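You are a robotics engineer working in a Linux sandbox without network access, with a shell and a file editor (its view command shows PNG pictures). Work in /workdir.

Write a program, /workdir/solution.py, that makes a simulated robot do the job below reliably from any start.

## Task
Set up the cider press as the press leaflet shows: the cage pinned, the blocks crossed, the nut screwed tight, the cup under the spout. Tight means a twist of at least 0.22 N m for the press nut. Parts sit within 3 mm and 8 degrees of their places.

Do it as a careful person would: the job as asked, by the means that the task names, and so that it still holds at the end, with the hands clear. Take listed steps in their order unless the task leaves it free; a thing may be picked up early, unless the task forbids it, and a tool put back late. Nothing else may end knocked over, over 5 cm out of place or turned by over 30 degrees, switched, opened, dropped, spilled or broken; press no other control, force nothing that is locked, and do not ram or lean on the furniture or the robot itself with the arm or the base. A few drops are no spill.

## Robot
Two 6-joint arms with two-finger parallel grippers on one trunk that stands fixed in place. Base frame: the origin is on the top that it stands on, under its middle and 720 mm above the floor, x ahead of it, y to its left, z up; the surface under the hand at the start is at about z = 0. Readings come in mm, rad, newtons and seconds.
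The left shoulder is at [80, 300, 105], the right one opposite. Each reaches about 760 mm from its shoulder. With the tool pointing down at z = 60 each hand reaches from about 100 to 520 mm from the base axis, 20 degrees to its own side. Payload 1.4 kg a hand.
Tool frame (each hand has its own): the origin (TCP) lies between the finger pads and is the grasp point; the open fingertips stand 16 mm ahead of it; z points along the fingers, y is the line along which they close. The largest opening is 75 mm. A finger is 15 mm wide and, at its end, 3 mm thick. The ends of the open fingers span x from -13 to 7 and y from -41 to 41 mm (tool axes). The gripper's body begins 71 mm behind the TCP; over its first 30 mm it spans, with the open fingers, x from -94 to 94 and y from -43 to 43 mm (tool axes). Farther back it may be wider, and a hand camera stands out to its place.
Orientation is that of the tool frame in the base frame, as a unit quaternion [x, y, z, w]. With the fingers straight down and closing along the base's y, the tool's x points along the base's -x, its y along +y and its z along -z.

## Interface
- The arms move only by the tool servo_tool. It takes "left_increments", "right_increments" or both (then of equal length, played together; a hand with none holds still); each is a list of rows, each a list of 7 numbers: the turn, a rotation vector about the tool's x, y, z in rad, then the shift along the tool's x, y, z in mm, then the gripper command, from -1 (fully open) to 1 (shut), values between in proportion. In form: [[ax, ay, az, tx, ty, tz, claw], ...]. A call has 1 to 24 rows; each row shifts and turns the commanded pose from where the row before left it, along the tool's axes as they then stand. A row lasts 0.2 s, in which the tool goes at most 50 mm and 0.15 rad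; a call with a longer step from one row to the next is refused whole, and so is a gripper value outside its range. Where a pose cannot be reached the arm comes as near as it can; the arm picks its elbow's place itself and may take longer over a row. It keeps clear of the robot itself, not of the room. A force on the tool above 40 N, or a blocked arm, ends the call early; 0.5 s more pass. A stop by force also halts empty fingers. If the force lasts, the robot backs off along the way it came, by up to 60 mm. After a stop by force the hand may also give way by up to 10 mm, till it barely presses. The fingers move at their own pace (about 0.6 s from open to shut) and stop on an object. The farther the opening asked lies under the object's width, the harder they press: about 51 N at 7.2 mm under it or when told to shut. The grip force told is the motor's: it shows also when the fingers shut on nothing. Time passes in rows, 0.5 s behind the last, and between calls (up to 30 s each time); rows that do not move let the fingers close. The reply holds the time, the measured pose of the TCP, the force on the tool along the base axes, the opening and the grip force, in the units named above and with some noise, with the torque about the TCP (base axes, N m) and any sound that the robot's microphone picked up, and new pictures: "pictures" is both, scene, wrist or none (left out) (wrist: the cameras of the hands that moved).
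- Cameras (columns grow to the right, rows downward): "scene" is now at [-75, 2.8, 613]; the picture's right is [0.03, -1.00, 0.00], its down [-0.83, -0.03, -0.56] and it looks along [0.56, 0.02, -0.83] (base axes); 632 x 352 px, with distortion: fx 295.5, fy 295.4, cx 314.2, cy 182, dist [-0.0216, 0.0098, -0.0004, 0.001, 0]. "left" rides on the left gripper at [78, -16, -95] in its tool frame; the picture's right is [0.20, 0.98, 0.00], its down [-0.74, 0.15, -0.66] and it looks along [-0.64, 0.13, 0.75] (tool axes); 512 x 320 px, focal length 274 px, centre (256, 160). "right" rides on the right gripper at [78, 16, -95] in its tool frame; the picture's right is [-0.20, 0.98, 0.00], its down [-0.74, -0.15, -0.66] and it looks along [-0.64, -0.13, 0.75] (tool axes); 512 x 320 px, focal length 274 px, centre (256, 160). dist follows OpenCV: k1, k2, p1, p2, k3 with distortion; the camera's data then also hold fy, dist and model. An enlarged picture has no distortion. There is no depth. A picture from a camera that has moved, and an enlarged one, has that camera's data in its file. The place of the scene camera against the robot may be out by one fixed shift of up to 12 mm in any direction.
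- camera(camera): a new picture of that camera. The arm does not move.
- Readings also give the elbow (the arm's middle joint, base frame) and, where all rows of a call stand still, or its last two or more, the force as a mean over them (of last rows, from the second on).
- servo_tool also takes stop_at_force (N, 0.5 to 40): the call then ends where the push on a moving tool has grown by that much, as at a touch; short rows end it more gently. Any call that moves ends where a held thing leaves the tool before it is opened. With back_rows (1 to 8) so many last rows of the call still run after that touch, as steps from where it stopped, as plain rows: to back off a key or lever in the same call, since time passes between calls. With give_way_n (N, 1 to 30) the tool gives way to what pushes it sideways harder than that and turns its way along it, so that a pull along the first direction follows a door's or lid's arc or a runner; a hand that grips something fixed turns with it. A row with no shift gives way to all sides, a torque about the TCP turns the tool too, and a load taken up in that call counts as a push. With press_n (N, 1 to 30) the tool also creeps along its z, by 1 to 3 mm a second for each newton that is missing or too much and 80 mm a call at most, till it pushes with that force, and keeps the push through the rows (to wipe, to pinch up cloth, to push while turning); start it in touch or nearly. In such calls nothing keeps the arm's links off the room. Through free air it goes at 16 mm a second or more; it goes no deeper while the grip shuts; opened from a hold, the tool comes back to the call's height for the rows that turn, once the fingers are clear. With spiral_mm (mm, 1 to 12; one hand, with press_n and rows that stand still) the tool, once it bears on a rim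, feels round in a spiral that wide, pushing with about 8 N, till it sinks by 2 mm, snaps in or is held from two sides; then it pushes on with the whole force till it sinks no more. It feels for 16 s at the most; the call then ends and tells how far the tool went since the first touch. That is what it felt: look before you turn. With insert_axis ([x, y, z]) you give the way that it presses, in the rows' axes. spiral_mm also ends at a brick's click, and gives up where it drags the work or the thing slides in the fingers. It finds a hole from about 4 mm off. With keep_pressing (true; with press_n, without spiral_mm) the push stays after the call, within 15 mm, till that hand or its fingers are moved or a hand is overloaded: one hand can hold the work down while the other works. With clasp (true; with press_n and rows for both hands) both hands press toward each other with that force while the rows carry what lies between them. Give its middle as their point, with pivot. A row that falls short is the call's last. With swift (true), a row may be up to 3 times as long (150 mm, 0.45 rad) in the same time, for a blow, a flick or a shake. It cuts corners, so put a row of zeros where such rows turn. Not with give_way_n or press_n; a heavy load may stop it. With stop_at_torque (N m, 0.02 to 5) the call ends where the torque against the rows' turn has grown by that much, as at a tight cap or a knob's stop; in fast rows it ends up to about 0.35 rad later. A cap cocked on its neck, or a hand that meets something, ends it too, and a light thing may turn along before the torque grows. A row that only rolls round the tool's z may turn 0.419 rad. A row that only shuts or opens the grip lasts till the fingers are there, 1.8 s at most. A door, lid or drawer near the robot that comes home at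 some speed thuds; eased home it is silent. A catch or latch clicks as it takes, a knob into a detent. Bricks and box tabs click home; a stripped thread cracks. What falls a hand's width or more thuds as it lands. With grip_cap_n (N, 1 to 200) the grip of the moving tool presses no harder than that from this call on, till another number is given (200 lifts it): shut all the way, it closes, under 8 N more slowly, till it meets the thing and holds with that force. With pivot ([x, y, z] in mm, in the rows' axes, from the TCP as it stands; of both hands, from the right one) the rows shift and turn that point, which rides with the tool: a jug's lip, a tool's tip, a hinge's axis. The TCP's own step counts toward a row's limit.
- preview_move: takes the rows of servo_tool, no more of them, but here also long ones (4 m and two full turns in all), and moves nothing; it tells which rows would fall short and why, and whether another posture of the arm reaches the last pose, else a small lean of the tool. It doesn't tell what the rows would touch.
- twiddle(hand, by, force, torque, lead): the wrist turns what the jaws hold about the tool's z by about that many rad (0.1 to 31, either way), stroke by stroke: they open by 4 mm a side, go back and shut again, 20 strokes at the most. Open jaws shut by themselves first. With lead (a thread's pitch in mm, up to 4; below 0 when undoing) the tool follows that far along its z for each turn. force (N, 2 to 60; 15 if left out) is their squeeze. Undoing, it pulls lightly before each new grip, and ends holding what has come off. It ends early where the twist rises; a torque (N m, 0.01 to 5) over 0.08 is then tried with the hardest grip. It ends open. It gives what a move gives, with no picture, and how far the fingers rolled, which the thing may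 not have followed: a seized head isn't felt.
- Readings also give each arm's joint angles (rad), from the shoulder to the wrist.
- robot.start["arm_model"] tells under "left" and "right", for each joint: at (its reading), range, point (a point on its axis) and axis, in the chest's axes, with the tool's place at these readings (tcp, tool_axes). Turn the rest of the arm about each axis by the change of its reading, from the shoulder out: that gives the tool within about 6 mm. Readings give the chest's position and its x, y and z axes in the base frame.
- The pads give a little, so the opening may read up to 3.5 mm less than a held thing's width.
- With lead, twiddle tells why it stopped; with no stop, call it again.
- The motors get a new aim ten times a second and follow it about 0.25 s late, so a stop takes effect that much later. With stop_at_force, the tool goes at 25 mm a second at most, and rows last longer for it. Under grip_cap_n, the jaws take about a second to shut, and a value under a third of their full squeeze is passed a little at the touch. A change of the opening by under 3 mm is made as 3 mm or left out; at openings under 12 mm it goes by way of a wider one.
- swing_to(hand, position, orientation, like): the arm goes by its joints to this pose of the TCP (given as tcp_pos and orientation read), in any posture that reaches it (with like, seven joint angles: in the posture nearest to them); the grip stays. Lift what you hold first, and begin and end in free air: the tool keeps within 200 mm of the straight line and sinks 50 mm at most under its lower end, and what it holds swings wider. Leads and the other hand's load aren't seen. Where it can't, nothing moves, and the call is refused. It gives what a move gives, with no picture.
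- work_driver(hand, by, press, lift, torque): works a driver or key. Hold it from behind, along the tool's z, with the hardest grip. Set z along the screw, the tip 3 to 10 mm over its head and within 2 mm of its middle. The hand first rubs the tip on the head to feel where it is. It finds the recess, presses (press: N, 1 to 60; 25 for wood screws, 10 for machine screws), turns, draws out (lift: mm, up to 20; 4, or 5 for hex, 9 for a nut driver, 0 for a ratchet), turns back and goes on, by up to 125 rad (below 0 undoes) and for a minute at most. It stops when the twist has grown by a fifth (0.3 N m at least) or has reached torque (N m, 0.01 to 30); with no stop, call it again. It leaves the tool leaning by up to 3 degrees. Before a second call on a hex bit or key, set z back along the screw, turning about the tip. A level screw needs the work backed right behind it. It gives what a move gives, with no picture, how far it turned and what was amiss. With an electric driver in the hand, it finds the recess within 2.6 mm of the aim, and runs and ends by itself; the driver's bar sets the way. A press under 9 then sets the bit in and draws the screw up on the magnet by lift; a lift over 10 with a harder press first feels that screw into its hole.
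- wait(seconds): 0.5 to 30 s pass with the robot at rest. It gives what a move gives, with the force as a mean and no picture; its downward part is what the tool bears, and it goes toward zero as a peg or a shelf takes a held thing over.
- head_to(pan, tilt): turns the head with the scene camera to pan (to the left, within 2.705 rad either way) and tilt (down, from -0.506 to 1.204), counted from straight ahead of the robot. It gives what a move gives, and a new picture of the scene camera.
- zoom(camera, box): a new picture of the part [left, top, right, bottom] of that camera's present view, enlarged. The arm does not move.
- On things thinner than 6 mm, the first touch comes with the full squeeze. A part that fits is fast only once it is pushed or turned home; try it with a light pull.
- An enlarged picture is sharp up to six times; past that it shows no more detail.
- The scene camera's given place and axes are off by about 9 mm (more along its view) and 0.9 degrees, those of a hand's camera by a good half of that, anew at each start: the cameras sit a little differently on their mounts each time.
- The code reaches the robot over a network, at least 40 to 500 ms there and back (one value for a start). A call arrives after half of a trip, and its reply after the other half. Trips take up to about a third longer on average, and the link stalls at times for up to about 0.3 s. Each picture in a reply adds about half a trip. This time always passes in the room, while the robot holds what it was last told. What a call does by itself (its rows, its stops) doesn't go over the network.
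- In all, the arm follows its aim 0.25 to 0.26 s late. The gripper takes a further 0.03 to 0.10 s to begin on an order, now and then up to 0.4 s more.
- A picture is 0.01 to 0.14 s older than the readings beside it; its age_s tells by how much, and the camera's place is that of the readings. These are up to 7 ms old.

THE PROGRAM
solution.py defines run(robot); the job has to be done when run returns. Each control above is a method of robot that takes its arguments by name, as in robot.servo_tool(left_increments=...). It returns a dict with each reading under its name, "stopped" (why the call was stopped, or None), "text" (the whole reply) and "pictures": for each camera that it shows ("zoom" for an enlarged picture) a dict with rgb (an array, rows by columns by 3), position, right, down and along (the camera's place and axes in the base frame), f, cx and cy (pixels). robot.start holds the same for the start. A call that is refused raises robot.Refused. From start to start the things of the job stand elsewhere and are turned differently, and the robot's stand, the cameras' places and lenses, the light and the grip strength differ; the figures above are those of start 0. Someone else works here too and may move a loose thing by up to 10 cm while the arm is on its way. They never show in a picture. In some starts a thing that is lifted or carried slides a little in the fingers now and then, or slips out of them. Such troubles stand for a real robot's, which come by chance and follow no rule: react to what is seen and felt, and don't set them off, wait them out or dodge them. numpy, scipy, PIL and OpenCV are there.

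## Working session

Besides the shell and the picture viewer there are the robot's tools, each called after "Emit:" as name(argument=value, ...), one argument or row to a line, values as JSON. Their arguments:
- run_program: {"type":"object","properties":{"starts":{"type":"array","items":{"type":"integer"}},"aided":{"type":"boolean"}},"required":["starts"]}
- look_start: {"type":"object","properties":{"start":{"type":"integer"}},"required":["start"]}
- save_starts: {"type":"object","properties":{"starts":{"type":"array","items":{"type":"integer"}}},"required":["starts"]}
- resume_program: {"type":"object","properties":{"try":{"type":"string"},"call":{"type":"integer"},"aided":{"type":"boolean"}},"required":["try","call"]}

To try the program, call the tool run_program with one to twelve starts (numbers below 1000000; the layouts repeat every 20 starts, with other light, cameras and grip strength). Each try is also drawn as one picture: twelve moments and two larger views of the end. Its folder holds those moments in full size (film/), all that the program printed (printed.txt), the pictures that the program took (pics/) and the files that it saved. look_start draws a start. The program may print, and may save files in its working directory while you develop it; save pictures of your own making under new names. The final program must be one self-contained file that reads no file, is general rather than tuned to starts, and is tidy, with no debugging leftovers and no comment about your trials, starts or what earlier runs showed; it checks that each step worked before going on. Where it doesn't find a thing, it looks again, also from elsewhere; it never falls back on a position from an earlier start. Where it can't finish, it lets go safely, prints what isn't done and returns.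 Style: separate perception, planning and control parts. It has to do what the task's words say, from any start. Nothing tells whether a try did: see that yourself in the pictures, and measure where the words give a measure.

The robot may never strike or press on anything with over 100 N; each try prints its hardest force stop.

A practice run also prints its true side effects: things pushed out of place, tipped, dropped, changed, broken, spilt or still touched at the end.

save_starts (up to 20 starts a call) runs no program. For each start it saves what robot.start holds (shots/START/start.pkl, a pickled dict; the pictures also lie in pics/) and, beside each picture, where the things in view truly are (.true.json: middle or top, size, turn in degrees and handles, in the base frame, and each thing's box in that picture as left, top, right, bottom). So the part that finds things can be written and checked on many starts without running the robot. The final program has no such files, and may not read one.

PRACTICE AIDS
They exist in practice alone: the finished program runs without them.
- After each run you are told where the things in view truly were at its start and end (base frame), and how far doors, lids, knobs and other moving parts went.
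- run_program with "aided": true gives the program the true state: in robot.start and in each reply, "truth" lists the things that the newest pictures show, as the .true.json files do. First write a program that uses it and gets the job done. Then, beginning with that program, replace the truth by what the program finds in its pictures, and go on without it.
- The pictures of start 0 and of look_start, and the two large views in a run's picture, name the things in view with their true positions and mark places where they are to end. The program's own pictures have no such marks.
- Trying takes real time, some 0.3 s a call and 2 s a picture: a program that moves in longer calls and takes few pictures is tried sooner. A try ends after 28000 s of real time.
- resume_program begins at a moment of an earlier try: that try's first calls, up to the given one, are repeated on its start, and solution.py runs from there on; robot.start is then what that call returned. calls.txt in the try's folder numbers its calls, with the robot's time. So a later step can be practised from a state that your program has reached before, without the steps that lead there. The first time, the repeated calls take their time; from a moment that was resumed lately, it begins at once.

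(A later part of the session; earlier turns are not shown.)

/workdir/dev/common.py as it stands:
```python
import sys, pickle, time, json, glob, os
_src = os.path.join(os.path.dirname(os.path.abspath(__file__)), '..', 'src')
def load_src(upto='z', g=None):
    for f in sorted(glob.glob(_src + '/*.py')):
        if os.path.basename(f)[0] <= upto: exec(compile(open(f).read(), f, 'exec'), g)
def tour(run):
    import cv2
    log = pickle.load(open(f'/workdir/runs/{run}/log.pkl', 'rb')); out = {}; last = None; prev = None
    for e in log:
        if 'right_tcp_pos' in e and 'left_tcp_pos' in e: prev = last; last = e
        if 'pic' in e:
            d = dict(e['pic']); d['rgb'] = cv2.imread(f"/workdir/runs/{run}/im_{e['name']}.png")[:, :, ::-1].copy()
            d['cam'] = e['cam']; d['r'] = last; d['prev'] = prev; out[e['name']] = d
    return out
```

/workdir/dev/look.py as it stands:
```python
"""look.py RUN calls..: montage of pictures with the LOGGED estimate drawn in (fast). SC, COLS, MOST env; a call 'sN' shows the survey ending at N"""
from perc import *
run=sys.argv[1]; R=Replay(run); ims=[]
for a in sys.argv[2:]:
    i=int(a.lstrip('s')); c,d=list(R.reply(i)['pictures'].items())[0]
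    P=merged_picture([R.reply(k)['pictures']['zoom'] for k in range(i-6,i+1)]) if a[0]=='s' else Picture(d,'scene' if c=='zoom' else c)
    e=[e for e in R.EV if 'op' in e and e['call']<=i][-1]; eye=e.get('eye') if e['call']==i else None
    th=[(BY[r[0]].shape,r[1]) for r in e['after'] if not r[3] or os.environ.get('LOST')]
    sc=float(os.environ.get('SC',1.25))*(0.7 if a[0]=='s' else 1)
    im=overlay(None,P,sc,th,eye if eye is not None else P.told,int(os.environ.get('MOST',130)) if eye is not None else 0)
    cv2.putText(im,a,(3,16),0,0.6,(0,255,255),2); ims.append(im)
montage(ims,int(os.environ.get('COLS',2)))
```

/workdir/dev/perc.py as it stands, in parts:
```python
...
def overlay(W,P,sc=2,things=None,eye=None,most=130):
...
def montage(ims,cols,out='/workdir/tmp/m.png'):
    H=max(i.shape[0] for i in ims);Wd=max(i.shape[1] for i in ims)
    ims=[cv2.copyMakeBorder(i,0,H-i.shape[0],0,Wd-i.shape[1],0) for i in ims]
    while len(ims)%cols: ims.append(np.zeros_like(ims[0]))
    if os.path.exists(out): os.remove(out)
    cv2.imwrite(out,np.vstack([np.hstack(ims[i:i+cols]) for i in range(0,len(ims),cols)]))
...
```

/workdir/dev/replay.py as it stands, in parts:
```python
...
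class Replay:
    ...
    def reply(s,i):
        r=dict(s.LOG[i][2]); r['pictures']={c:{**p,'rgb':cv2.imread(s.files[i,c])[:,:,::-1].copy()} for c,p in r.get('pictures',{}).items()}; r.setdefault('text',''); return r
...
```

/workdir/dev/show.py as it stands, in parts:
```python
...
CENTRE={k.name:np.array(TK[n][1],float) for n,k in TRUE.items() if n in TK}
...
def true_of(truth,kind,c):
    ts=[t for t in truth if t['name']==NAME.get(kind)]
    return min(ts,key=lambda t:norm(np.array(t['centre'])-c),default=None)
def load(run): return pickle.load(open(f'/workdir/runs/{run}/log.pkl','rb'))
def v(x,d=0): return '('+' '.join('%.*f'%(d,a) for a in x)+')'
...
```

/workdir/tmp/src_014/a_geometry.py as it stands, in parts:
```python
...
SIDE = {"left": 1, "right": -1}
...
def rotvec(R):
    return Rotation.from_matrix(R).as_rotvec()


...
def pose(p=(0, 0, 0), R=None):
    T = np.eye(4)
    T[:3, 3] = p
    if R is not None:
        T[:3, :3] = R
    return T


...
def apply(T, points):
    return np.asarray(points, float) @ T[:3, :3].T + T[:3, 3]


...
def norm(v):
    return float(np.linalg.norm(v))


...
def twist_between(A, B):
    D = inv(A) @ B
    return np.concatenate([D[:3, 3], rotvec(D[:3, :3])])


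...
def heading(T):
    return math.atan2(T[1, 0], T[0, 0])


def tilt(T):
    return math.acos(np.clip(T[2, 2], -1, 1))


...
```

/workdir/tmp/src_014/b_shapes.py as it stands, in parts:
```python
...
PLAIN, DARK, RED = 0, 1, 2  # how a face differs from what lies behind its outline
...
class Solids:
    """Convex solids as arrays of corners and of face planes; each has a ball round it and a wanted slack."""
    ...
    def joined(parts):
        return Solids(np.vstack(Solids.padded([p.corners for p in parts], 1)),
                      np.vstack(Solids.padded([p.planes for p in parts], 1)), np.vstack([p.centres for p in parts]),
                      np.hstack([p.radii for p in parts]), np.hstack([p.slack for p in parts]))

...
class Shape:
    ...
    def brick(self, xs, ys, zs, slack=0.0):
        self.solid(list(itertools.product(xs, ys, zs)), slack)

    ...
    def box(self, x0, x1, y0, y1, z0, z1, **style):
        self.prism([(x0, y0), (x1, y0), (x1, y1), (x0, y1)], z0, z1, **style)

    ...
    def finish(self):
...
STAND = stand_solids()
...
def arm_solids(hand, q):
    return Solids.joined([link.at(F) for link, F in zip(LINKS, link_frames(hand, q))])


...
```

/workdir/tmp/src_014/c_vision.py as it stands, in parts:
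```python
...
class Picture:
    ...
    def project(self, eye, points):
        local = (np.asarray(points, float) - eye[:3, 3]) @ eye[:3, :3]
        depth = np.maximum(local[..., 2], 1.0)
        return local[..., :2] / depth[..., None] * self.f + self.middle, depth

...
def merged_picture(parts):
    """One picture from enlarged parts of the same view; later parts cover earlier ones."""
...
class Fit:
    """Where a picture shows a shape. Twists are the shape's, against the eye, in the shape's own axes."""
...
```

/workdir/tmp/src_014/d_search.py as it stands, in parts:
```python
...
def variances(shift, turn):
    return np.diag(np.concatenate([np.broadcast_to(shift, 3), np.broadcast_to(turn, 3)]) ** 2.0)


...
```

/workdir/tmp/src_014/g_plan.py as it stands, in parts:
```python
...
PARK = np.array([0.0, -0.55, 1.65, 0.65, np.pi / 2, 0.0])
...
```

```bash
cd /workdir/dev; export OMP_NUM_THREADS=1 OPENBLAS_NUM_THREADS=1; python3 show.py 014_start56 | sed -n 9,20p | cut -c1-260; python3 show.py 014_start56 373 378 | cut -c1-200; cat > /tmp/a.py <<'E'
import sys; sys.path.insert(0,'/workdir/dev')
from show import *
LOG,EV=load('014_start56')
for i in (376,377,388):
    r=LOG[i][2]; print(i,r.get('stopped'),r['text'][:420]); print(r['left_joint angles'], np.array(LOG[i][1]['left_increments']).shape)
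E
python3 /tmp/a.py
```

```text
302>do right lower block 302>take block right 2.3 312>lower 
342>do far upper block 342>take block right 3.4 352>lower 
376>do near upper block 376>take block left 5.1 via 377!take arm was stopped on its way 377>recover 
387>do near upper block 387>take block left 5.1 via 388!take arm was stopped on its way 388>recover  398>look_again block 398>look_for block
433>do near upper block 433>take block left 5.4 via 434!take arm was stopped on its way 434>recover 
444>do near upper block 444>take block left 5.5 via 445!take arm was stopped on its way 445>recover  455>look_again block 455>look_for block
483>do near upper block 483>look_again block 483>look_for block 511>take block right 4.2 516!take block does not show before fingers 516>recover 
527>do near upper block 527>look_again block 527>look_for block 541>take block right 1.2 549>lower 
572>do thrust plate 572>take plate right 0.9 583>lower 
610>do washer 610>take washer right 1.3 618>lower 
644>do press nut 644>take nut right 0.3 654>lower 
676>do press nut 676>screw press nut nut 677>stir nut 690>stir nut 702>stroke nut 713>stroke nut 728>stroke nut 742>stroke nut 756>stroke nut 782>stroke nut
373 camera pres (-10.7 0.8 1.2) bloc (-10.1 -0.2 1.1)
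374 zoom pres (-10.7 0.8 1.2) bloc (-10.5 -0.1 0.1)
 374>review 
375 t525 r n22 d248.1 (369.5 -298.7 421.5) F(-1 2 -4) g28.2 
376 zoom   
 376>do near upper block
 376>take block left 5.1 via
377 t532 l n21 d565.6 (115.1 409.3 56.8) F(-2 -4 -1) g38.5 
 377!take arm was stopped on its way
 377>recover 
 377>withdraw left
378 t534 l n6 d41.2 (115.5 407.1 96.4) F(-2 -2 -3) g38.5 
 378>withdraw right
Traceback (most recent call last):
  File "/tmp/a.py", line 5, in <module>
    r=LOG[i][2]; print(i,r.get('stopped'),r['text'][:420]); print(r['left_joint angles'], np.array(LOG[i][1]['left_increments']).shape)
                                          ~^^^^^^^^
KeyError: 'text'
```

```bash
cd /workdir/dev; export OMP_NUM_THREADS=1 OPENBLAS_NUM_THREADS=1; cat > /tmp/a.py <<'E'
import sys; sys.path.insert(0,'/workdir/dev')
from show import *
LOG,EV=load('014_start56')
for i in (377,388):
    r=LOG[i][2]; print(i,r.get('stopped'),r['text'][:520]); print(r['left_joint angles'], np.array(LOG[i][1]['left_increments']).shape)
    e=[e for e in EV if e['tag']=='op' and e['call']<=i][-1]
    print([(v(apply(x[1],CENTRE['block'])),round(np.degrees(tilt(x[1])))) for x in e['after'] if x[0]=='block'])
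tr={}
for c in LOG[376:545]:
    for t in c[2].get('truth',[]):
        if t['name']=='pressing block' and t['centre'][2]<100: tr[v(t['centre'])]=t
print(tr)
for e in EV:
    if e['tag']=='op' and e['op'] in('search','survey') and e['call']>370 and e['call']<545: print(e['call'],[(v(apply(x[1],CENTRE['block'])),round(np.degrees(tilt(x[1])))) for x in e['after'] if x[0]=='block' and x[1][2,3]<100])
E
python3 /tmp/a.py
```

```text
Traceback (most recent call last):
  File "/tmp/a.py", line 5, in <module>
    r=LOG[i][2]; print(i,r.get('stopped'),r['text'][:520]); print(r['left_joint angles'], np.array(LOG[i][1]['left_increments']).shape)
                                          ~^^^^^^^^
KeyError: 'text'
```

```bash
cd /workdir/dev; export OMP_NUM_THREADS=1 OPENBLAS_NUM_THREADS=1; sed -i "s/r\['text'\]\[:520\]/r.get('text','')[:500]/" /tmp/a.py; python3 /tmp/a.py; cat rec.py
```

```text
377 None 
[-1.124, -0.033, 0.0, 2.25, 1.274, 1.658, 0.398] (21, 7)
[('(313 -104 153)', 0), ('(280 -137 131)', 0), ('(281 -73 132)', 0), ('(79 329 16)', 18)]
388 None 
[-1.112, -0.03, 0.0, 2.241, 1.278, 1.658, 0.403] (22, 7)
[('(313 -104 153)', 1), ('(280 -137 131)', 0), ('(281 -73 132)', 0), ('(79 329 16)', 18)]
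{'(170 -382 11)': {'name': 'pressing block', 'centre': [170.0, -382.0, 11.0], 'size': [88.0, 22.0, 22.0], 'yaw': 86.0, 'tilt': 90, 'foot_top_z': [0.0, 22.0]}}
386 [('(79 329 16)', 18)]
397 [('(79 329 16)', 18)]
405 [('(79 329 16)', 18)]
407 [('(79 329 16)', 18)]
411 [('(79 329 16)', 18)]
414 [('(79 329 16)', 18)]
418 [('(79 329 16)', 18)]
421 [('(79 329 16)', 18)]
424 [('(79 329 16)', 18)]
427 [('(79 329 16)', 18)]
430 [('(79 329 16)', 18)]
433 [('(78 329 16)', 18)]
443 [('(79 329 16)', 18)]
454 [('(79 329 16)', 18)]
462 [('(79 329 16)', 18)]
464 [('(79 329 16)', 18)]
468 [('(79 329 16)', 18)]
471 [('(79 329 16)', 18)]
475 [('(78 329 16)', 18)]
478 [('(78 329 16)', 18)]
481 [('(5 615 15)', 0)]
491 [('(194 421 13)', 26)]
493 [('(194 421 13)', 26)]
497 [('(194 421 13)', 26)]
500 [('(194 421 13)', 26)]
504 [('(194 421 13)', 26)]
507 [('(194 421 13)', 26)]
509 [('(253 -656 15)', 1)]
526 [('(243 -658 13)', 29)]
534 [('(241 -656 15)', 31)]
536 [('(241 -657 15)', 31)]
539 [('(153 -381 9)', 0)]
# ---- practice add-on: watchdog + recorder
import signal, pickle, time, traceback
LOG = []; EVENTS = []; STATE = {'calls': 0, 'job': None, 'depth': 0}
class Recorder:
    def __init__(self, robot):
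        self.robot, self.start, self.Refused = robot, robot.start, robot.Refused
        LOG.append(('start', {}, self.strip(robot.start)))
    def strip(self, r):
        e = {k: v for k, v in r.items() if k not in ('pictures', 'text')}
        e['pictures'] = {c: {k: v for k, v in p.items() if k != 'rgb'} for c, p in r.get('pictures', {}).items()}
        if r.get('stopped') or any(w in r.get('text', '') for w in ('sound', 'heard', 'microphone')): e['text'] = r.get('text')
        return e
    def __getattr__(self, name):
        def call(**kw):
            STATE['calls'] += 1
            try: r = getattr(self.robot, name)(**kw)
            except self.Refused as e:
                LOG.append((name, kw, {'refused': str(e)})); raise
            LOG.append((name, kw, self.strip(r))); return r
        return call
def snapshot():
    w = STATE['job'].world
    return [(t.kind.name, w.pose(t), t.hand, t.lost, t.fitted, t.turns, t.fallen) for t in w.things]
def note(tag, **data):
    EVENTS.append(dict(tag=tag, call=STATE['calls'], **data))
def label_of(a):
    out = []
    for x in a:
        x = getattr(x, 'thing', x)
        out.append(x if isinstance(x, str) else str(getattr(x, 'name', None) or getattr(getattr(x, 'kind', None), 'name', '')))
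    return ' '.join(filter(None, out))
def traced(cls, name):
    inner = getattr(cls, name)
    def outer(self, *a, **k):
        t = time.process_time(); label = label_of(a)
        if a and isinstance(a[0], Transfer): label += ' %s %.1f%s' % (a[0].hand, a[0].cost, ' via' * (a[0].spot is not None))
        note('>' + name, label=label)
        try: return inner(self, *a, **k)
        except Trouble as e: note('!' + name, label=str(e)); raise
        finally: note('<' + name, label=label, cpu=time.process_time() - t)
    setattr(cls, name, outer)
def pack(x):
    w = STATE['job'].world
    if isinstance(x, Thing): return {'thing': w.things.index(x) if x in w.things else None}
    if isinstance(x, Picture): return {'picture': x.camera}
    return type(x)(map(pack, x)) if isinstance(x, (list, tuple)) else x
def logged(cls, name):
    inner = getattr(cls, name)
    def outer(self, *a, **k):
        top = not STATE['depth'] and STATE['job']
        if top: e = dict(tag='op', op=name, args=pack(a), kw=k, before=snapshot(), fallen=[x.name for x in STATE['job'].watcher.fallen])
        STATE['depth'] += 1
        try: r = inner(self, *a, **k)
        finally: STATE['depth'] -= 1
        if top:
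            w = STATE['job'].world
            EVENTS.append(dict(e, call=STATE['calls'], after=snapshot(), result=pack(r), tools={h: w.tool(h) for h in SIDE}, joints={h: w.filter.value[h, 'joints'].copy() for h in SIDE},
                               eye=next((w.eye(x) for x in a if isinstance(x, Picture)), w.eye(Picture(self.scene, 'scene')) if name == 'survey' else None)))
        return r
    setattr(cls, name, outer)
def recorded(robot, main, limit=10500):
    def boom(*a): raise RuntimeError('watchdog')
    signal.signal(signal.SIGALRM, boom); signal.alarm(limit)
    for name in ('begin', 'do', 'recover', 'look_for', 'look_again', 'screw', 'adjust', 'review', 'make_room', 'leave'): traced(Job, name)
    for name in ('take', 'lower', 'land', 'let_go', 'drag', 'stir', 'stroke', 'set_down', 'withdraw'): traced(Skills, name)
    for name in ('observe', 'calibrate', 'survey', 'search', 'find_turn'): logged(Watcher, name)
    for name in ('turn_frame', 'attach', 'detach', 'jolt', 'loosen', 'seat'): logged(World, name)
    try:
        STATE['job'] = job = Job(Recorder(robot)); main(job)
    except Exception: print(traceback.format_exc()[-700:])
    signal.alarm(0)
    pickle.dump((LOG, EVENTS), open('log.pkl', 'wb'))
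def start_id(robot):
    return {295.5: 0, 276.4: 1, 238.8: 2, 282.9: 3, 229.6: 4, 272.0: 5, 234.1: 6, 251.2: 7, 238.6: 8, 248.5: 9, 271.7: 10, 229.5: 11, 240.0: 12, 230.0: 13, 253.5: 14, 244.6: 15, 296.8: 16, 221.0: 17, 282.1: 18, 275.8: 19}.get(round(robot.start['pictures']['scene']['f'], 1), -1)
def run(robot):
    recorded(robot, lambda job: job.run())
```

```bash
cd /workdir/dev; export OMP_NUM_THREADS=1 OPENBLAS_NUM_THREADS=1; cat perc.py; cat > /tmp/a.py <<'E'
import sys; sys.path.insert(0,'/workdir/dev')
from show import *
LOG,EV=load('014_start56')
for i,c in enumerate(LOG[:545]):
    if c[0]=='camera' and (i<40 or i>376):
        if any(t['name']=='pressing block' and t['centre'][2]<100 and t['centre'][0]<200 for t in c[2].get('truth',[])): print(i,c[1],[e['op'] for e in EV if e['call']==i and e['tag']=='op'])
for e in EV:
    if e['tag']=='op' and e['op'] in('search','survey') and e['call']<370: print(e['call'],e['op'],[(v(apply(x[1],CENTRE['block'])),round(np.degrees(tilt(x[1])))) for x in e['after'] if x[0]=='block' and x[1][2,3]<100])
E
python3 /tmp/a.py
```

```text
"""perc.py RUN from to [show calls..]: replays a try's perception with the present source and compares it with the truth.
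   LOGGED=1: draws the logged estimate instead (fast)"""
from show import *
from replay import Replay
import cv2
def overlay(W,P,sc=2,things=None,eye=None,most=130):
    im=cv2.resize(P.rgb[:,:,::-1],None,fx=sc,fy=sc,interpolation=cv2.INTER_CUBIC); im=np.clip((im/255.)**0.6*280,0,255).astype('u1')
    if not most: return im
    th=things or [(t.shape,W.pose(t)) for t in W.things if not t.lost]; eye=W.eye(P) if eye is None else eye
    rb=Watcher.robot_blockers(type('o',(),{'world':W}),P) if W else []
    if W and P.camera!='scene': th.append((fingers_shape(W.gap[P.camera]),W.tool(P.camera)))
    for k,(sh,T) in enumerate(th):
        own=isinstance(sh,Group)
        s=Samples(sh,T,P,eye,[(o.solids.at(X),-0.3) for o,X in th if X is not T]+([] if own else rb),most=most)
        for p in s.pixels: cv2.circle(im,tuple(np.round((p+0.5)*sc*4-2).astype(int)),4,(255,255,0) if own else (0,255,0),-1,cv2.LINE_AA,2)
    return im
def montage(ims,cols,out='/workdir/tmp/m.png'):
    H=max(i.shape[0] for i in ims);Wd=max(i.shape[1] for i in ims)
    ims=[cv2.copyMakeBorder(i,0,H-i.shape[0],0,Wd-i.shape[1],0) for i in ims]
    while len(ims)%cols: ims.append(np.zeros_like(ims[0]))
    if os.path.exists(out): os.remove(out)
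    cv2.imwrite(out,np.vstack([np.hstack(ims[i:i+cols]) for i in range(0,len(ims),cols)]))
def replay(run,upto=10**9,each=None,before=None):
    R=Replay(run); OPS={}
    for e in R.EV:
        if 'op' in e: OPS.setdefault(e['call'],[]).append(e)
    W=World(R.start); V=Watcher(R,W); S=type('S',(),{})(); S.W,S.V,S.R,S.P=W,V,R,None
    def match(rec):
        n,T,h=rec[:3]; c=apply(T,BY[n].shape.centre); ts=[t for t in W.things if t.kind.name==n and t.hand==h]
        t=min(ts,key=lambda t:norm(W.centre(t)-c),default=None)
        return t if t and norm(W.centre(t)-c)<45 else None
    def unpack(x,M):
        if isinstance(x,dict) and 'thing' in x: return None if x['thing'] is None else M[x['thing']]
        if isinstance(x,dict) and 'picture' in x: return S.P
        if isinstance(x,list): return [y for y in (unpack(y,M) for y in x) if y is not None]
        return tuple(unpack(y,M) for y in x) if isinstance(x,tuple) else x
    zooms=[]; V.table_picture=lambda: merged_picture(zooms[-7:]); last=[]
    for i,(n,kw,r) in enumerate(R.LOG):
        if i>upto: break
        if 'refused' in r: continue
        if i and 'clock' in r: W.take(r)
        S.i,S.reply=i,r
        if n in('camera','zoom','head_to'):
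            c,d=list(R.reply(i)['pictures'].items())[0]
            if n=='head_to': V.scene=d
            elif n=='zoom': zooms=zooms[-7:]+[d]; S.P=Picture(d,'scene')
            else: S.P=Picture(d,c); W.take_picture(S.P)
        for o in OPS.get(i,[]):
            M=[match(rec) for rec in o['before']]
            if len(o['before'])<len(last):
                for rec in last:
                    if not any(b[0]==rec[0] and norm((b[1]-rec[1])[:3,3])<1 for b in o['before']) and match(rec) and match(rec) not in M: W.things.remove(match(rec))
            last=o['after']; V.fallen={BY[k] for k in o['fallen']}
            for t,rec in zip(M,o['before']):
                if t: t.fitted,t.turns=rec[4:6]
            args=unpack(o['args'],M); S.focus=args[1] if o['op']=='observe' and len(args)>1 else []
            if args and args[0] is None: print(i,'no thing for',o['op']); continue
            if o['op'] in('turn_frame','attach'):
                t=args[0]; T=o['before'][M.index(t)][1]
                W.turn_frame(t,min(turns(t.kind.folds or 360),key=lambda s:-np.trace(inv(W.pose(t)@s)@T)))
            if before: before(S,o)
            S.shown=getattr(V if hasattr(V,o['op']) else W,o['op'])(*args,**o['kw'])
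            if each: each(S,o)
        if each and i not in OPS and n in('camera','zoom'): S.focus=[]; each(S,{'op':'picture'})
    return S
def errors(S,ts):
    out=[]
    for t in ts:
        if t.kind.name not in CENTRE: continue
        T=S.W.pose(t); c=apply(T,CENTRE[t.kind.name]); tr=true_of(S.reply.get('truth',[]),t.kind.name,c)
        if tr: out.append('%s%s%s%s %s t%.0f/%d'%(t.kind.name[:4],'*'*bool(t.hand),'' if t in S.shown else '?','L'*bool(t.lost),v(c-tr['centre'],1),np.degrees(tilt(T)),tr['tilt']))
    return ' | '.join(out)
if __name__=='__main__':
    run=sys.argv[1]; a,b=map(int,sys.argv[2:4]); show=list(map(int,sys.argv[4:])); ims=[]
    def each(S,o):
        if a<=S.i and o['op']=='observe': print(S.i,S.P.camera[0],errors(S,S.focus or S.shown),'doubt %.1f %.1f'%tuple(S.W.doubt(h) for h in SIDE))
        if S.i in show and o['op'] in('observe','picture','survey','search'):
            ims.append(overlay(S.W,S.P,float(os.environ.get('SC',1.25)),most=int(os.environ.get('MOST',130)))); cv2.putText(ims[-1],str(S.i),(3,16),0,0.6,(0,255,255),2)
    replay(run,b,each)
    if ims: montage(ims,int(os.environ.get('COLS',2)))
14 {'camera': 'left'} ['calibrate', 'observe']
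16 {'camera': 'left'} ['calibrate', 'observe']
19 {'camera': 'right'} ['calibrate', 'observe']
21 {'camera': 'right'} ['calibrate', 'observe']
23 {'camera': 'right'} ['observe', 'search']
26 {'camera': 'left'} ['observe', 'search']
30 {'camera': 'left'} ['observe']
32 {'camera': 'left'} ['observe']
37 {'camera': 'left'} ['observe']
407 {'camera': 'right'} ['observe', 'search']
411 {'camera': 'left'} ['observe', 'search']
414 {'camera': 'left'} ['observe', 'search']
418 {'camera': 'right'} ['observe', 'search']
421 {'camera': 'right'} ['observe', 'search']
424 {'camera': 'left'} ['observe', 'search']
427 {'camera': 'right'} ['observe', 'search']
430 {'camera': 'right'} ['observe', 'search']
433 {'camera': 'left'} ['observe', 'search', 'turn_frame']
464 {'camera': 'right'} ['observe', 'search']
468 {'camera': 'left'} ['observe', 'search']
471 {'camera': 'left'} ['observe', 'search']
475 {'camera': 'right'} ['observe', 'search']
478 {'camera': 'right'} ['observe', 'search']
481 {'camera': 'left'} ['observe', 'search']
483 {'camera': 'left'} ['observe']
493 {'camera': 'right'} ['observe', 'search']
497 {'camera': 'left'} ['observe', 'search']
500 {'camera': 'left'} ['observe', 'search']
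504 {'camera': 'right'} ['observe', 'search']
507 {'camera': 'right'} ['observe', 'search']
509 {'camera': 'right'} ['observe', 'search']
511 {'camera': 'right'} ['observe', 'turn_frame']
513 {'camera': 'right'} ['observe']
515 {'camera': 'right'} ['observe']
536 {'camera': 'right'} ['observe', 'search']
539 {'camera': 'right'} ['observe', 'search']
541 {'camera': 'right'} ['observe', 'turn_frame']
543 {'camera': 'right'} ['observe']
12 survey [('(263 -248 16)', 3), ('(343 -283 18)', 0), ('(396 -290 18)', 0), ('(211 335 10)', 26)]
23 search [('(247 -256 19)', 1), ('(328 -291 20)', 2), ('(380 -298 20)', 1), ('(197 326 9)', 26)]
26 search [('(247 -257 19)', 1), ('(328 -293 20)', 2), ('(380 -300 20)', 1), ('(81 331 16)', 18)]
```

```bash
cd /workdir/dev; export OMP_NUM_THREADS=1 OPENBLAS_NUM_THREADS=1; SC=1.0 COLS=3 MOST=60 python3 look.py 014_start56 23 26 407 418 421 427 430 536 539 && python3 - <<'E'
import cv2
im=cv2.imread('/workdir/tmp/m.png'); cv2.imwrite('/workdir/tmp/m1.png',im)
E
SC=1.2 COLS=1 MOST=0 python3 look.py 014_start56 s386
```

```text
(no output)
```

View /workdir/tmp/m1.png

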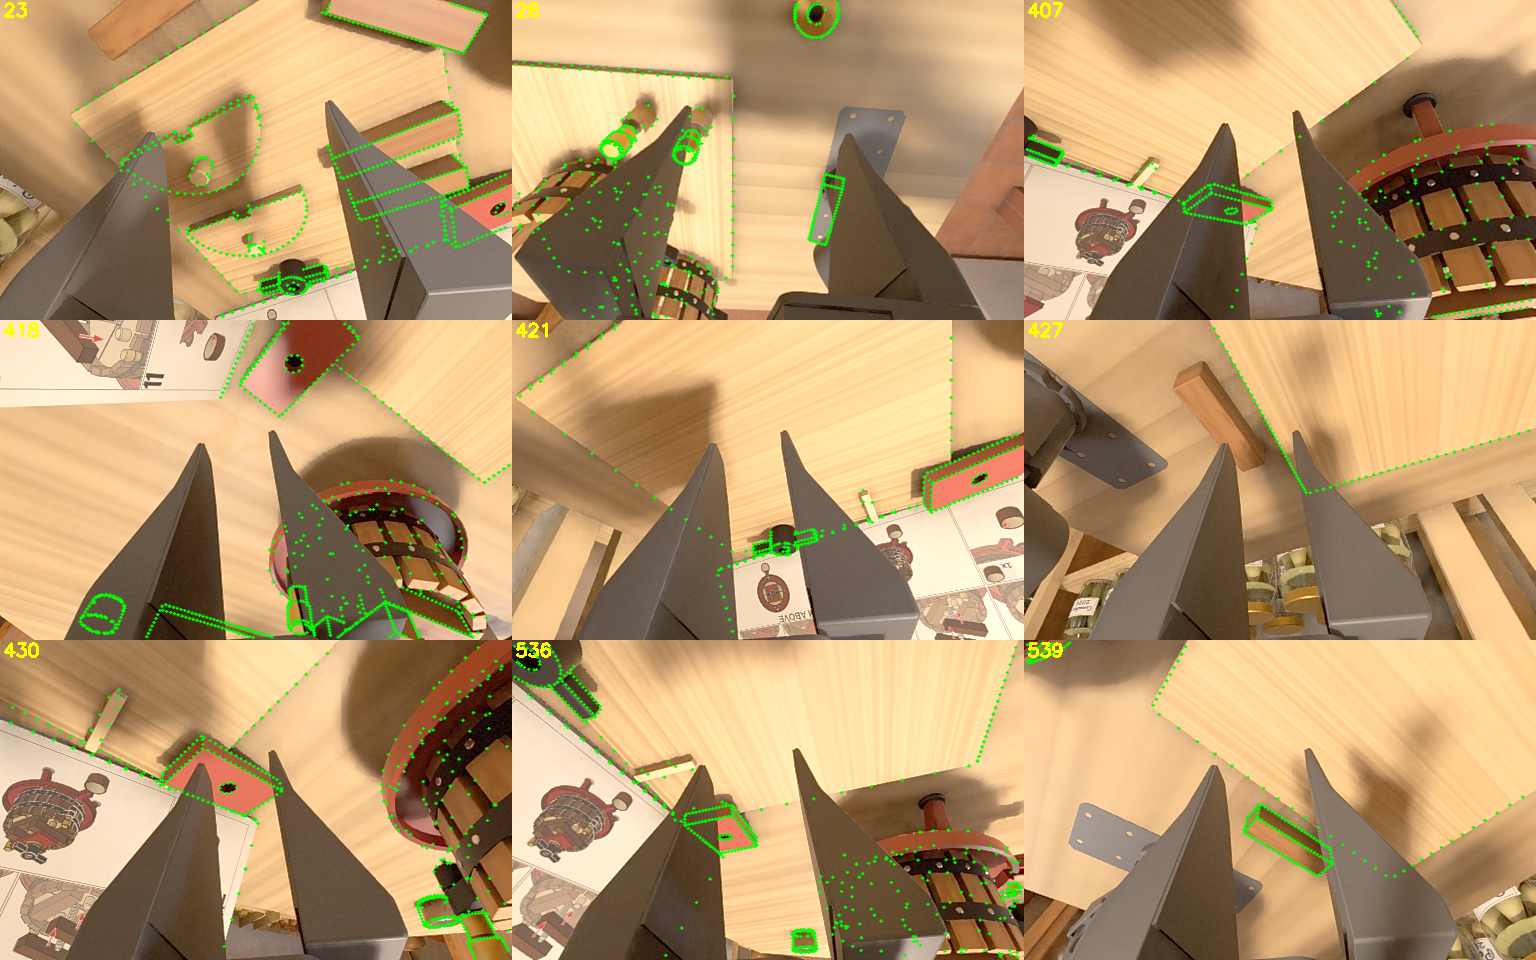

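View /workdir/tmp/m.png

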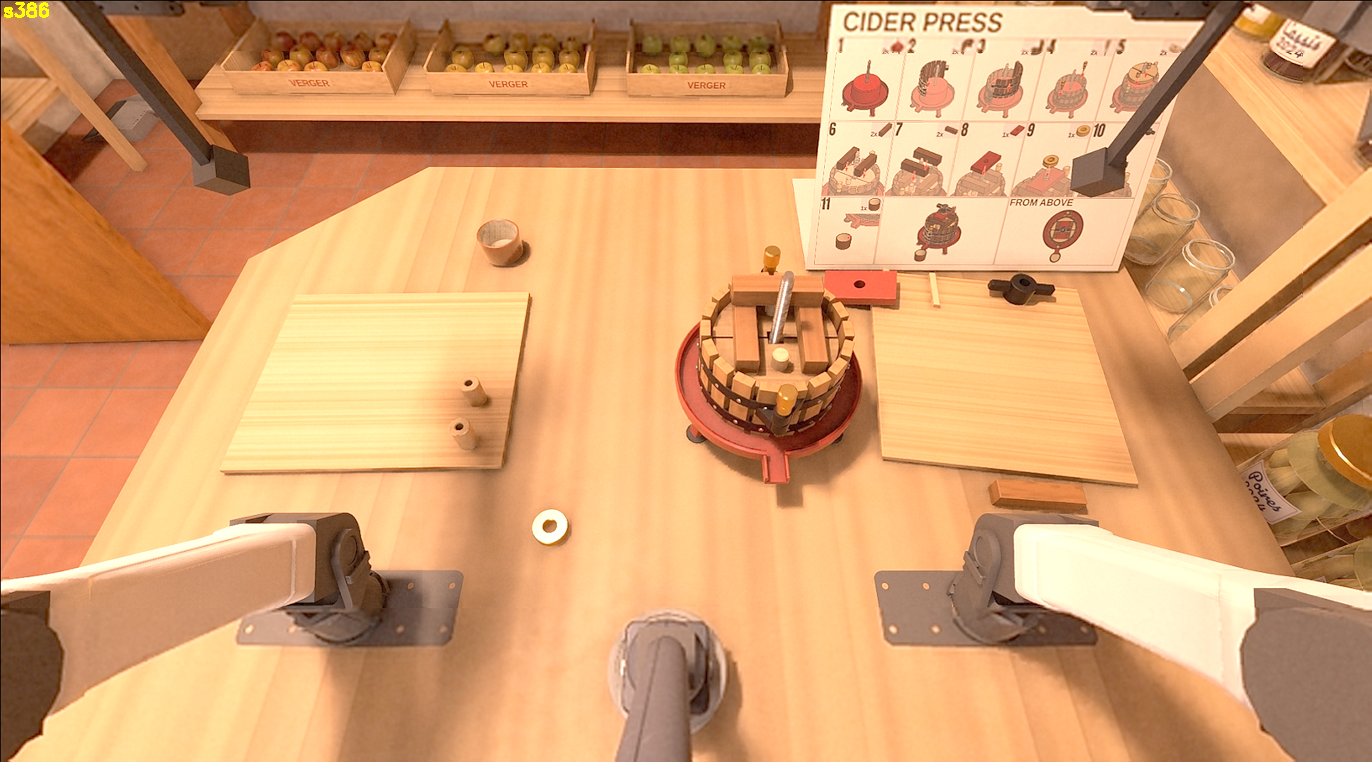

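```bash
cd /workdir/dev; export OMP_NUM_THREADS=1 OPENBLAS_NUM_THREADS=1; sed -n 95,254p ../src/c_vision.py; sed -n 84,128p ../src/b_shapes.py
```

```text
        for solids, margin in blockers:
            keep[keep] = ~solids.hide(points[keep], eye[:3, 3], margin)
        normals = unit((b - a)[k][:, ::-1] * [1, -1])
        beyond = picture.project(eye, apply(T, local + 0.2 * outward))[0] - pixels
        normals *= np.where((beyond * normals).sum(1) < 0, -1, 1)[:, None]
        self.index, self.share, self.local, self.points = index[keep], share[keep], local[keep], points[keep]
        self.pixels, self.depth, self.normals = pixels[keep], depth[keep], normals[keep]
        self.outline = outline[self.index]
        self.look = np.where(self.outline, shape.look[self.index], PLAIN)
        self.weight = shape.weight[self.index] * np.where(self.outline, 1, 0.6)
        self.scale = picture.f / self.depth
        flat = (self.pixels - picture.middle) / picture.f
        pull = np.column_stack([self.normals, -(self.normals * flat).sum(1)]) * self.scale[:, None] @ eye[:3, :3].T
        self.jacobian = np.hstack([pull, np.cross(self.points, pull)])

    def __len__(self):
        return len(self.index)

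    def tint(self, picture):
        """The usual step of each channel from outside the outline to inside it."""
        spots, across = self.pixels[self.outline], (self.scale[:, None] * self.normals)[self.outline]
        if not len(spots):
            return np.zeros(3)
        inside, outside = (cv2.remap(picture.channels, at[None].astype(np.float32), None, cv2.INTER_LINEAR)[0]
                           for at in (spots - 3 * across, spots + 10 * across))
        return np.median(inside - outside, axis=0)


def edge_maps(channels, spread, floor=0.05):
    """Eight maps, one for each direction of the edge normal, of how near such an edge lies."""
    gx, gy = (cv2.Sobel(channels, cv2.CV_32F, *d, scale=0.25) for d in ((1, 0), (0, 1)))
    xx, yy, xy = (gx * gx).sum(-1), (gy * gy).sum(-1), (gx * gy).sum(-1)
    size, angle = np.sqrt(xx + yy), 0.5 * np.arctan2(2 * xy, xx - yy)
    sharp = np.maximum(size - cv2.GaussianBlur(size, (0, 0), 2.5), 0) ** 2
    strength = sharp / (sharp + (floor / 2) ** 2)
    sector = np.round(angle * 16 / np.pi).astype(np.int8) % 16
    kernel = cv2.getStructuringElement(cv2.MORPH_ELLIPSE, (2 * spread + 1,) * 2)
    maps = []
    for k in range(8):
        share = np.roll(np.array([1, 0.9, 0.35] + [0] * 11 + [0.35, 0.9], np.float32), 2 * k)
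        near = cv2.GaussianBlur(cv2.dilate(strength * share[sector], kernel), (0, 0), 0.7 * spread)
        maps.append(near - 0.5 * cv2.blur(near, (10 * spread + 1,) * 2))
    return maps


def sectors(normals):
    return np.round(np.arctan2(normals[:, 1], normals[:, 0]) * 8 / np.pi).astype(int) % 8


def peaks(score, count, apart):
    """The best few maxima of a map as (value, column, row)."""
    score, found = score.copy(), []
    for _ in range(count):
        _, value, _, (x, y) = cv2.minMaxLoc(score)
        found.append((value, x, y))
        cv2.circle(score, (x, y), apart, -9, -1)
    return found


def likely_shifts(picture, samples, shift_cov, slack):
    """Shifts in the picture that lay the samples on edges; `slack` is the misfit left after shifting."""
    shrink = float(np.clip(slack / 1.5, 1, 4))
    reach = int(min(3.2 * math.sqrt(np.linalg.eigvalsh(shift_cov)[1]), 260) / shrink) + 2
    spots = samples.pixels / shrink
    corner = np.floor(spots.min(0)) - reach
    size = (np.ceil(spots.max(0)) - corner).astype(int) + reach + 2
    source = picture.channels if shrink < 1.3 else cv2.GaussianBlur(picture.channels, (0, 0), 0.4 * shrink)
    patch = cv2.warpAffine(source, np.array([[shrink, 0, corner[0] * shrink], [0, shrink, corner[1] * shrink]]),
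                           tuple(size), flags=cv2.WARP_INVERSE_MAP | cv2.INTER_LINEAR, borderMode=cv2.BORDER_REPLICATE)
    maps, span = edge_maps(patch, 1 if slack < 1.5 else 2), 2 * reach + 1
    score = np.zeros((span, span), np.float32)
    for (x, y), k, weight in zip(np.round(spots - corner).astype(int) - reach, sectors(samples.normals), samples.weight):
        score += weight * maps[k][y:y + span, x:x + span]
    shifts = np.stack(np.meshgrid(*[np.arange(-reach, reach + 1) * shrink] * 2), -1)
    far = ((shifts @ np.linalg.inv(shift_cov)) * shifts).sum(-1)
    best = peaks((score / samples.weight.sum() - 0.004 * far).astype(np.float32), 3, 4)
    return [shifts[y, x] for value, x, y in best if value >= best[0][0] - 0.08]


class Fit:
    """Where a picture shows a shape. Twists are the shape's, against the eye, in the shape's own axes."""

    SCATTER = np.vstack([np.zeros(6), np.random.default_rng(0).normal(size=(39, 6))])

    def __init__(self, shape, T, picture, eye, cov, blockers=(), shifts=True):
        self.shape, self.prior, self.picture, self.eye, self.blockers = shape, T, picture, eye, blockers
        self.cov, self.stiffness = cov, np.linalg.inv(cov + 1e-10 * np.eye(6))
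        self.pose, self.twist, self.match, self.seen, self.score = T, np.zeros(6), 0.0, 0.0, -1.0
        self.samples = samples = Samples(shape, T, picture, eye, blockers)
        if len(samples) < 10:
            return
        starts = self.starts(samples) if shifts else [(np.zeros(6), cov)]
        tries = [self.refine(start, spread, 40) for start, spread in starts]
        tries = [t for t in tries if t]
        result = max(tries, key=lambda t: t["score"]) if tries else None
        for reach in (5, 3):
            result = result and self.refine(result["twist"], result["cov"] * 30, 8 if reach > 3 else 1, reach)
        if result:
            self.__dict__.update(result)

    def starts(self, samples):
        J = samples.jacobian @ adjoint(self.prior)
        if np.sqrt(((J @ self.cov) * J).sum(1)).mean() < 3.5:
            return [(np.zeros(6), self.cov)]
        middle, step = samples.local.mean(0), np.diag([0.1] * 3 + [0.001] * 3)
        here = self.picture.project(self.eye, apply(self.prior, middle))[0]
        A = np.array([(self.picture.project(self.eye, apply(moved(self.prior, d), middle))[0] - here) / d.sum()
                      for d in step]).T
        shift_cov = A @ self.cov @ A.T + 4 * np.eye(2)
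        gain = self.cov @ A.T @ np.linalg.inv(shift_cov)
        left = self.cov - gain @ A @ self.cov
        slack = math.sqrt(max(((J @ left) * J).sum(1).mean() - 3.5, 0.5))
        return [(gain @ shift, left) for shift in likely_shifts(self.picture, samples, shift_cov, slack)]

    def refine(self, start, spread, count, reach=None):
        """Draws `count` scattered guesses onto the nearest edges and keeps the best."""
        T = moved(self.prior, start)
        samples = Samples(self.shape, T, self.picture, self.eye, self.blockers)
        if len(samples) < 10:
            return None
        J = samples.jacobian @ adjoint(T)
        values, vectors = np.linalg.eigh(spread)
        guesses = self.SCATTER[:count] @ (vectors * np.sqrt(values.clip(0))).T
        sigma = np.sqrt(((J @ spread) * J).sum(1).mean())
        reach = reach or int(np.clip(3 * sigma + 2, 4, 36))
        strength, offset = self.picture.steps_across(samples.pixels, samples.normals, samples.look, reach)
        order = np.argsort(-strength, axis=1)[:, :2 + reach // 5]
        strength, offset = (np.take_along_axis(v, order, 1).astype(np.float32) for v in (strength, offset))
        noise = np.hypot(0.45, 0.22 * samples.scale)
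        trust = samples.weight * np.minimum(samples.spacing / samples.scale / 6, 1) / noise ** 2
        outer = (J[:, :, None] * J[:, None]).reshape(-1, 36)
        for widening in np.geomspace(max(reach / 6, 0.8), 0.3, 7 if count > 1 else 4):
            width = np.hypot(widening, 1.5 * noise).astype(np.float32)
            miss = (offset - (guesses @ J.T).astype(np.float32)[..., None]) / width[:, None]
            pull = strength ** 2 * np.exp(-0.5 * miss ** 2)
            total = pull.sum(-1)
            weight = trust * total / (total + 0.3)
            information = (weight @ outer).reshape(-1, 6, 6)
            drive = (weight * (pull * offset).sum(-1) / (total + 1e-9)) @ J
            guesses = np.linalg.solve(information + self.stiffness, (drive - self.stiffness @ start)[..., None])[..., 0]
        miss = (offset - (guesses @ J.T)[..., None]) / (2 * noise[:, None])
        hit = (strength * np.exp(-0.5 * miss ** 2)).max(-1)
        match = hit @ samples.weight / samples.weight.sum()
        far = (((start + guesses) @ self.stiffness) * (start + guesses)).sum(1)
        score = match - 0.003 * far
        k = score.argmax()
        found = moved(T, guesses[k])
        return {"pose": found, "twist": twist_between(self.prior, found), "match": match[k], "score": score[k],
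                "far": far[k], "information": information[k], "drive": drive[k] + information[k] @ start,
                "cov": np.linalg.inv(information[k] + self.stiffness), "samples": samples, "hit": hit[k],
                "seen": len(samples) / max(samples.in_view, 1)}


def mark_shows(kind, T, picture, eye, blockers):
    """How strongly the edges that tell a kind from its look-alikes show at this pose."""
    samples = Samples(kind.mark, T, picture, eye, [(kind.shape.solids.at(T), -0.8), *blockers], most=80)
    if len(samples) < 6:
        return 0.35
    strength = picture.steps_across(samples.pixels, samples.normals, samples.look, 1 + int(samples.scale.mean()))[0]
    return strength.max(1) @ samples.weight / samples.weight.sum()
        return np.where(top > foot, top, 0).max(0)


class Shape:
    def __init__(self):
        self.rows, self.clouds, self.slack = [], [], []

    def edge(self, a, b, n1, n2, weight=1.0, look=PLAIN, smooth=False):
        """An edge between faces with these normals. A smooth one shows only as an outline."""
        self.rows.append([*a, *b, *unit(n1), *unit(n2), weight, look, smooth])

    def solid(self, corners, slack=0.0):
        self.clouds.append(np.array(corners, float))
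        self.slack.append(slack)

    def brick(self, xs, ys, zs, slack=0.0):
        self.solid(list(itertools.product(xs, ys, zs)), slack)

    def cylinder(self, r, z0, z1, at=(0, 0), r1=None, slack=0.0):
        sides = 16 if r > 40 else 10
        self.solid([[at[0] + radius * math.cos(a), at[1] + radius * math.sin(a), z]
                    for a in np.arange(sides) * 2 * np.pi / sides for radius, z in ((r, z0), (r1 or r, z1))], slack)

    def prism(self, outline, z0, z1, at=np.eye(4), weights=(0.3, 1, 1), look=PLAIN, bevel=0.0, solid=True, skip=()):
        """An anticlockwise outline drawn up from z0 to z1; weights are for foot, upright and top edges."""
        P = np.array([[x, y, 0.0] for x, y in outline])
        sides = unit(np.cross(np.roll(P, -1, 0) - P, UP))

        def add(a, b, n1, n2, weight, smooth=False):
            inward = -bevel * (n1 + n2) * (not smooth)
            if weight:
                self.edge(*apply(at, [a + inward, b + inward]), at[:3, :3] @ n1, at[:3, :3] @ n2, weight, look, smooth)

        for i in set(range(len(P))) - set(skip):
            a, b = P[i], P[(i + 1) % len(P)]
            add(a + z0 * UP, b + z0 * UP, sides[i], -UP, weights[0])
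            add(a + z0 * UP, a + z1 * UP, sides[i - 1], sides[i], weights[1], sides[i - 1] @ sides[i] > 0.9)
            add(a + z1 * UP, b + z1 * UP, sides[i], UP, weights[2])
        if solid:
            self.solid(apply(at, np.vstack([P + z0 * UP, P + z1 * UP])))

    def box(self, x0, x1, y0, y1, z0, z1, **style):
        self.prism([(x0, y0), (x1, y0), (x1, y1), (x0, y1)], z0, z1, **style)

    def lathe(self, profile, at=(0, 0), look=PLAIN, arc=(0, 2 * np.pi), steps=32, outline=1.0):
```

```bash
cd /workdir/dev; export OMP_NUM_THREADS=1 OPENBLAS_NUM_THREADS=1; cat > feet.py <<'E'
"""feet.py RUNS: where the arms' foot plates are, with the eye put right by the truth"""
from perc import *
def foot():
    s=Shape(); s.box(-38,38,-101,101,0,3,weights=(0.5,0,1),look=DARK); return s.finish()
def gauge(R,e):
    truth=next(R.LOG[i][2]['truth'] for i in range(12,0,-1) if R.LOG[i][0]=='head_to')
    A,B=[],[]
    for r in e['after']:
        if r[0] in CENTRE:
            c=apply(r[1],CENTRE[r[0]]); t=true_of(truth,r[0],c)
            if t and norm(c-t['centre'])<25: A.append(c); B.append(t['centre'])
    A,B=np.array(A),np.array(B); w=np.ones(len(A))
    for _ in range(5):
        a,b=np.average(A,0,w),np.average(B,0,w); Rm=Rotation.align_vectors(B-b,A-a,w)[0].as_matrix(); G=pose(b-Rm@a,Rm); res=np.linalg.norm(apply(G,A)-B,axis=1); w=1/(1+(res/1.2)**2)
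    return G,np.median(res)
ims=[]
for run in sys.argv[1:]:
    R=Replay(run); i=next(e['call'] for e in R.EV if e.get('op')=='survey')
    e=next(e for e in R.EV if e.get('op')=='observe' and e['args'][0]=={'picture':'scene'})
    G,res=gauge(R,e); eye=G@e['eye']; P=merged_picture([R.reply(k)['pictures']['zoom'] for k in range(i-6,i+1)])
    out=[]; th=[]
    for h in SIDE:
        arm=[(Solids.joined([STAND[1:2],STAND[3:4]]) if 0 else Solids.joined([arm_solids(h,PARK)]),12)]
        s=Shape(); s.brick((15,105),(300*SIDE[h]-45,300*SIDE[h]+45),(0,60)); arm.append((s.finish().solids,3))
        f=Fit(foot(),pose([60,300*SIDE[h],0]),P,eye,variances([4,4,0.01],[1e-4,1e-4,0.01]),arm); th.append((foot(),f.pose))
        out.append('%s %s yaw %.1f m%.2f'%(h[0],v(f.pose[:3,3],1),np.degrees(heading(f.pose)),f.match))
    print(run,'G',v(apply(G,[290,0,0])-[290,0,0],1),v(np.degrees(rotvec(G[:3,:3])),1),'res %.1f'%res,' '.join(out),'| eye off',v(twist_between(P.told,eye)[:3],1),v(np.degrees(twist_between(P.told,eye)[3:]),1))
    if len(ims)<4:
        im=overlay(None,P,1.5,th,eye,90)
        for h in SIDE:
            c=(P.project(eye,np.array([60,270*SIDE[h],0.]))[0]*1.5).astype(int); ims.append(im[max(c[1]-130,0):c[1]+130,max(c[0]-300,0):c[0]+300])
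montage(ims,2)
E
python3 feet.py 014_start56 014_start68 014_start41 014_start45 014_start46 014_start47 014_start49 014_start50 014_start53 014_start58 014_start60 014_start63
```

```text
014_start56 G (8.6 -2.3 0.6) (-0.1 -0.1 0.3) res 1.3 l (61.4 302.4 0.0) yaw 0.4 m0.44 r (55.4 -301.8 0.0) yaw 0.1 m0.49 | eye off (9.7 12.0 15.3) (0.2 0.3 -0.2)
014_start68 G (-0.1 9.3 0.0) (0.0 -0.4 2.6) res 1.4 l (55.2 302.8 0.0) yaw -0.0 m0.47 r (61.6 -301.9 0.0) yaw -0.2 m0.45 | eye off (-1.5 1.1 21.5) (0.3 -0.1 -0.4)
014_start41 G (-5.6 -2.5 0.4) (0.0 -0.4 -0.0) res 2.1 l (55.0 302.0 -0.0) yaw -0.1 m0.46 r (55.0 -301.6 -0.0) yaw 0.3 m0.49 | eye off (5.3 8.0 -3.7) (0.9 -0.1 -0.2)
014_start45 G (7.7 -3.9 0.2) (-0.1 -0.5 -0.6) res 2.1 l (61.6 303.4 0.0) yaw 0.2 m0.47 r (55.4 -301.1 -0.0) yaw 0.4 m0.46 | eye off (-14.2 4.5 0.1) (-0.2 0.6 -0.4)
014_start46 G (-5.4 3.2 0.2) (-0.1 -0.1 0.9) res 1.6 l (55.3 302.4 0.0) yaw -0.0 m0.44 r (55.5 -301.6 -0.0) yaw 0.4 m0.48 | eye off (9.4 6.5 0.4) (0.5 -0.3 -0.4)
014_start47 G (7.0 7.9 0.2) (0.0 -0.1 0.9) res 1.2 l (61.9 303.3 0.0) yaw 0.1 m0.46 r (55.3 -301.6 -0.0) yaw 0.2 m0.47 | eye off (2.8 2.7 4.7) (-0.0 1.1 -0.6)
014_start49 G (-3.7 -4.6 -0.3) (-0.1 -0.0 -0.4) res 1.2 l (55.4 303.1 -0.0) yaw -0.1 m0.48 r (55.1 -300.6 -0.0) yaw 0.1 m0.47 | eye off (-10.1 6.5 6.2) (-0.7 -0.1 -0.1)
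014_start50 G (2.7 2.3 0.2) (-0.0 0.2 0.2) res 1.1 l (61.8 303.0 0.0) yaw 0.3 m0.49 r (55.5 -301.8 0.0) yaw 0.2 m0.51 | eye off (0.4 -1.3 0.9) (0.4 -1.2 0.5)
014_start53 G (-3.5 -1.9 0.6) (0.0 0.3 -0.4) res 1.9 l (62.2 303.0 0.0) yaw 0.2 m0.49 r (62.1 -301.8 0.0) yaw 0.1 m0.49 | eye off (12.3 -1.6 -11.0) (-1.1 -0.4 -0.7)
014_start58 G (2.9 -4.9 -0.2) (-0.1 -0.1 -0.5) res 1.2 l (55.2 302.5 -0.0) yaw 0.0 m0.43 r (55.8 -301.7 -0.0) yaw 0.5 m0.46 | eye off (0.9 -3.5 6.2) (-0.2 0.6 0.5)
014_start60 G (-0.5 -1.4 0.3) (-0.1 -0.2 0.0) res 1.3 l (61.5 302.3 0.0) yaw 0.4 m0.48 r (61.7 -301.3 0.0) yaw -0.3 m0.49 | eye off (-4.9 -4.9 8.4) (-0.1 -0.1 0.2)
014_start63 G (-8.1 4.9 0.0) (-0.0 -0.3 0.6) res 1.0 l (62.3 303.1 0.0) yaw 0.2 m0.48 r (55.1 -301.0 -0.0) yaw 0.1 m0.48 | eye off (1.8 11.6 -7.7) (-0.6 0.4 -0.1)
```

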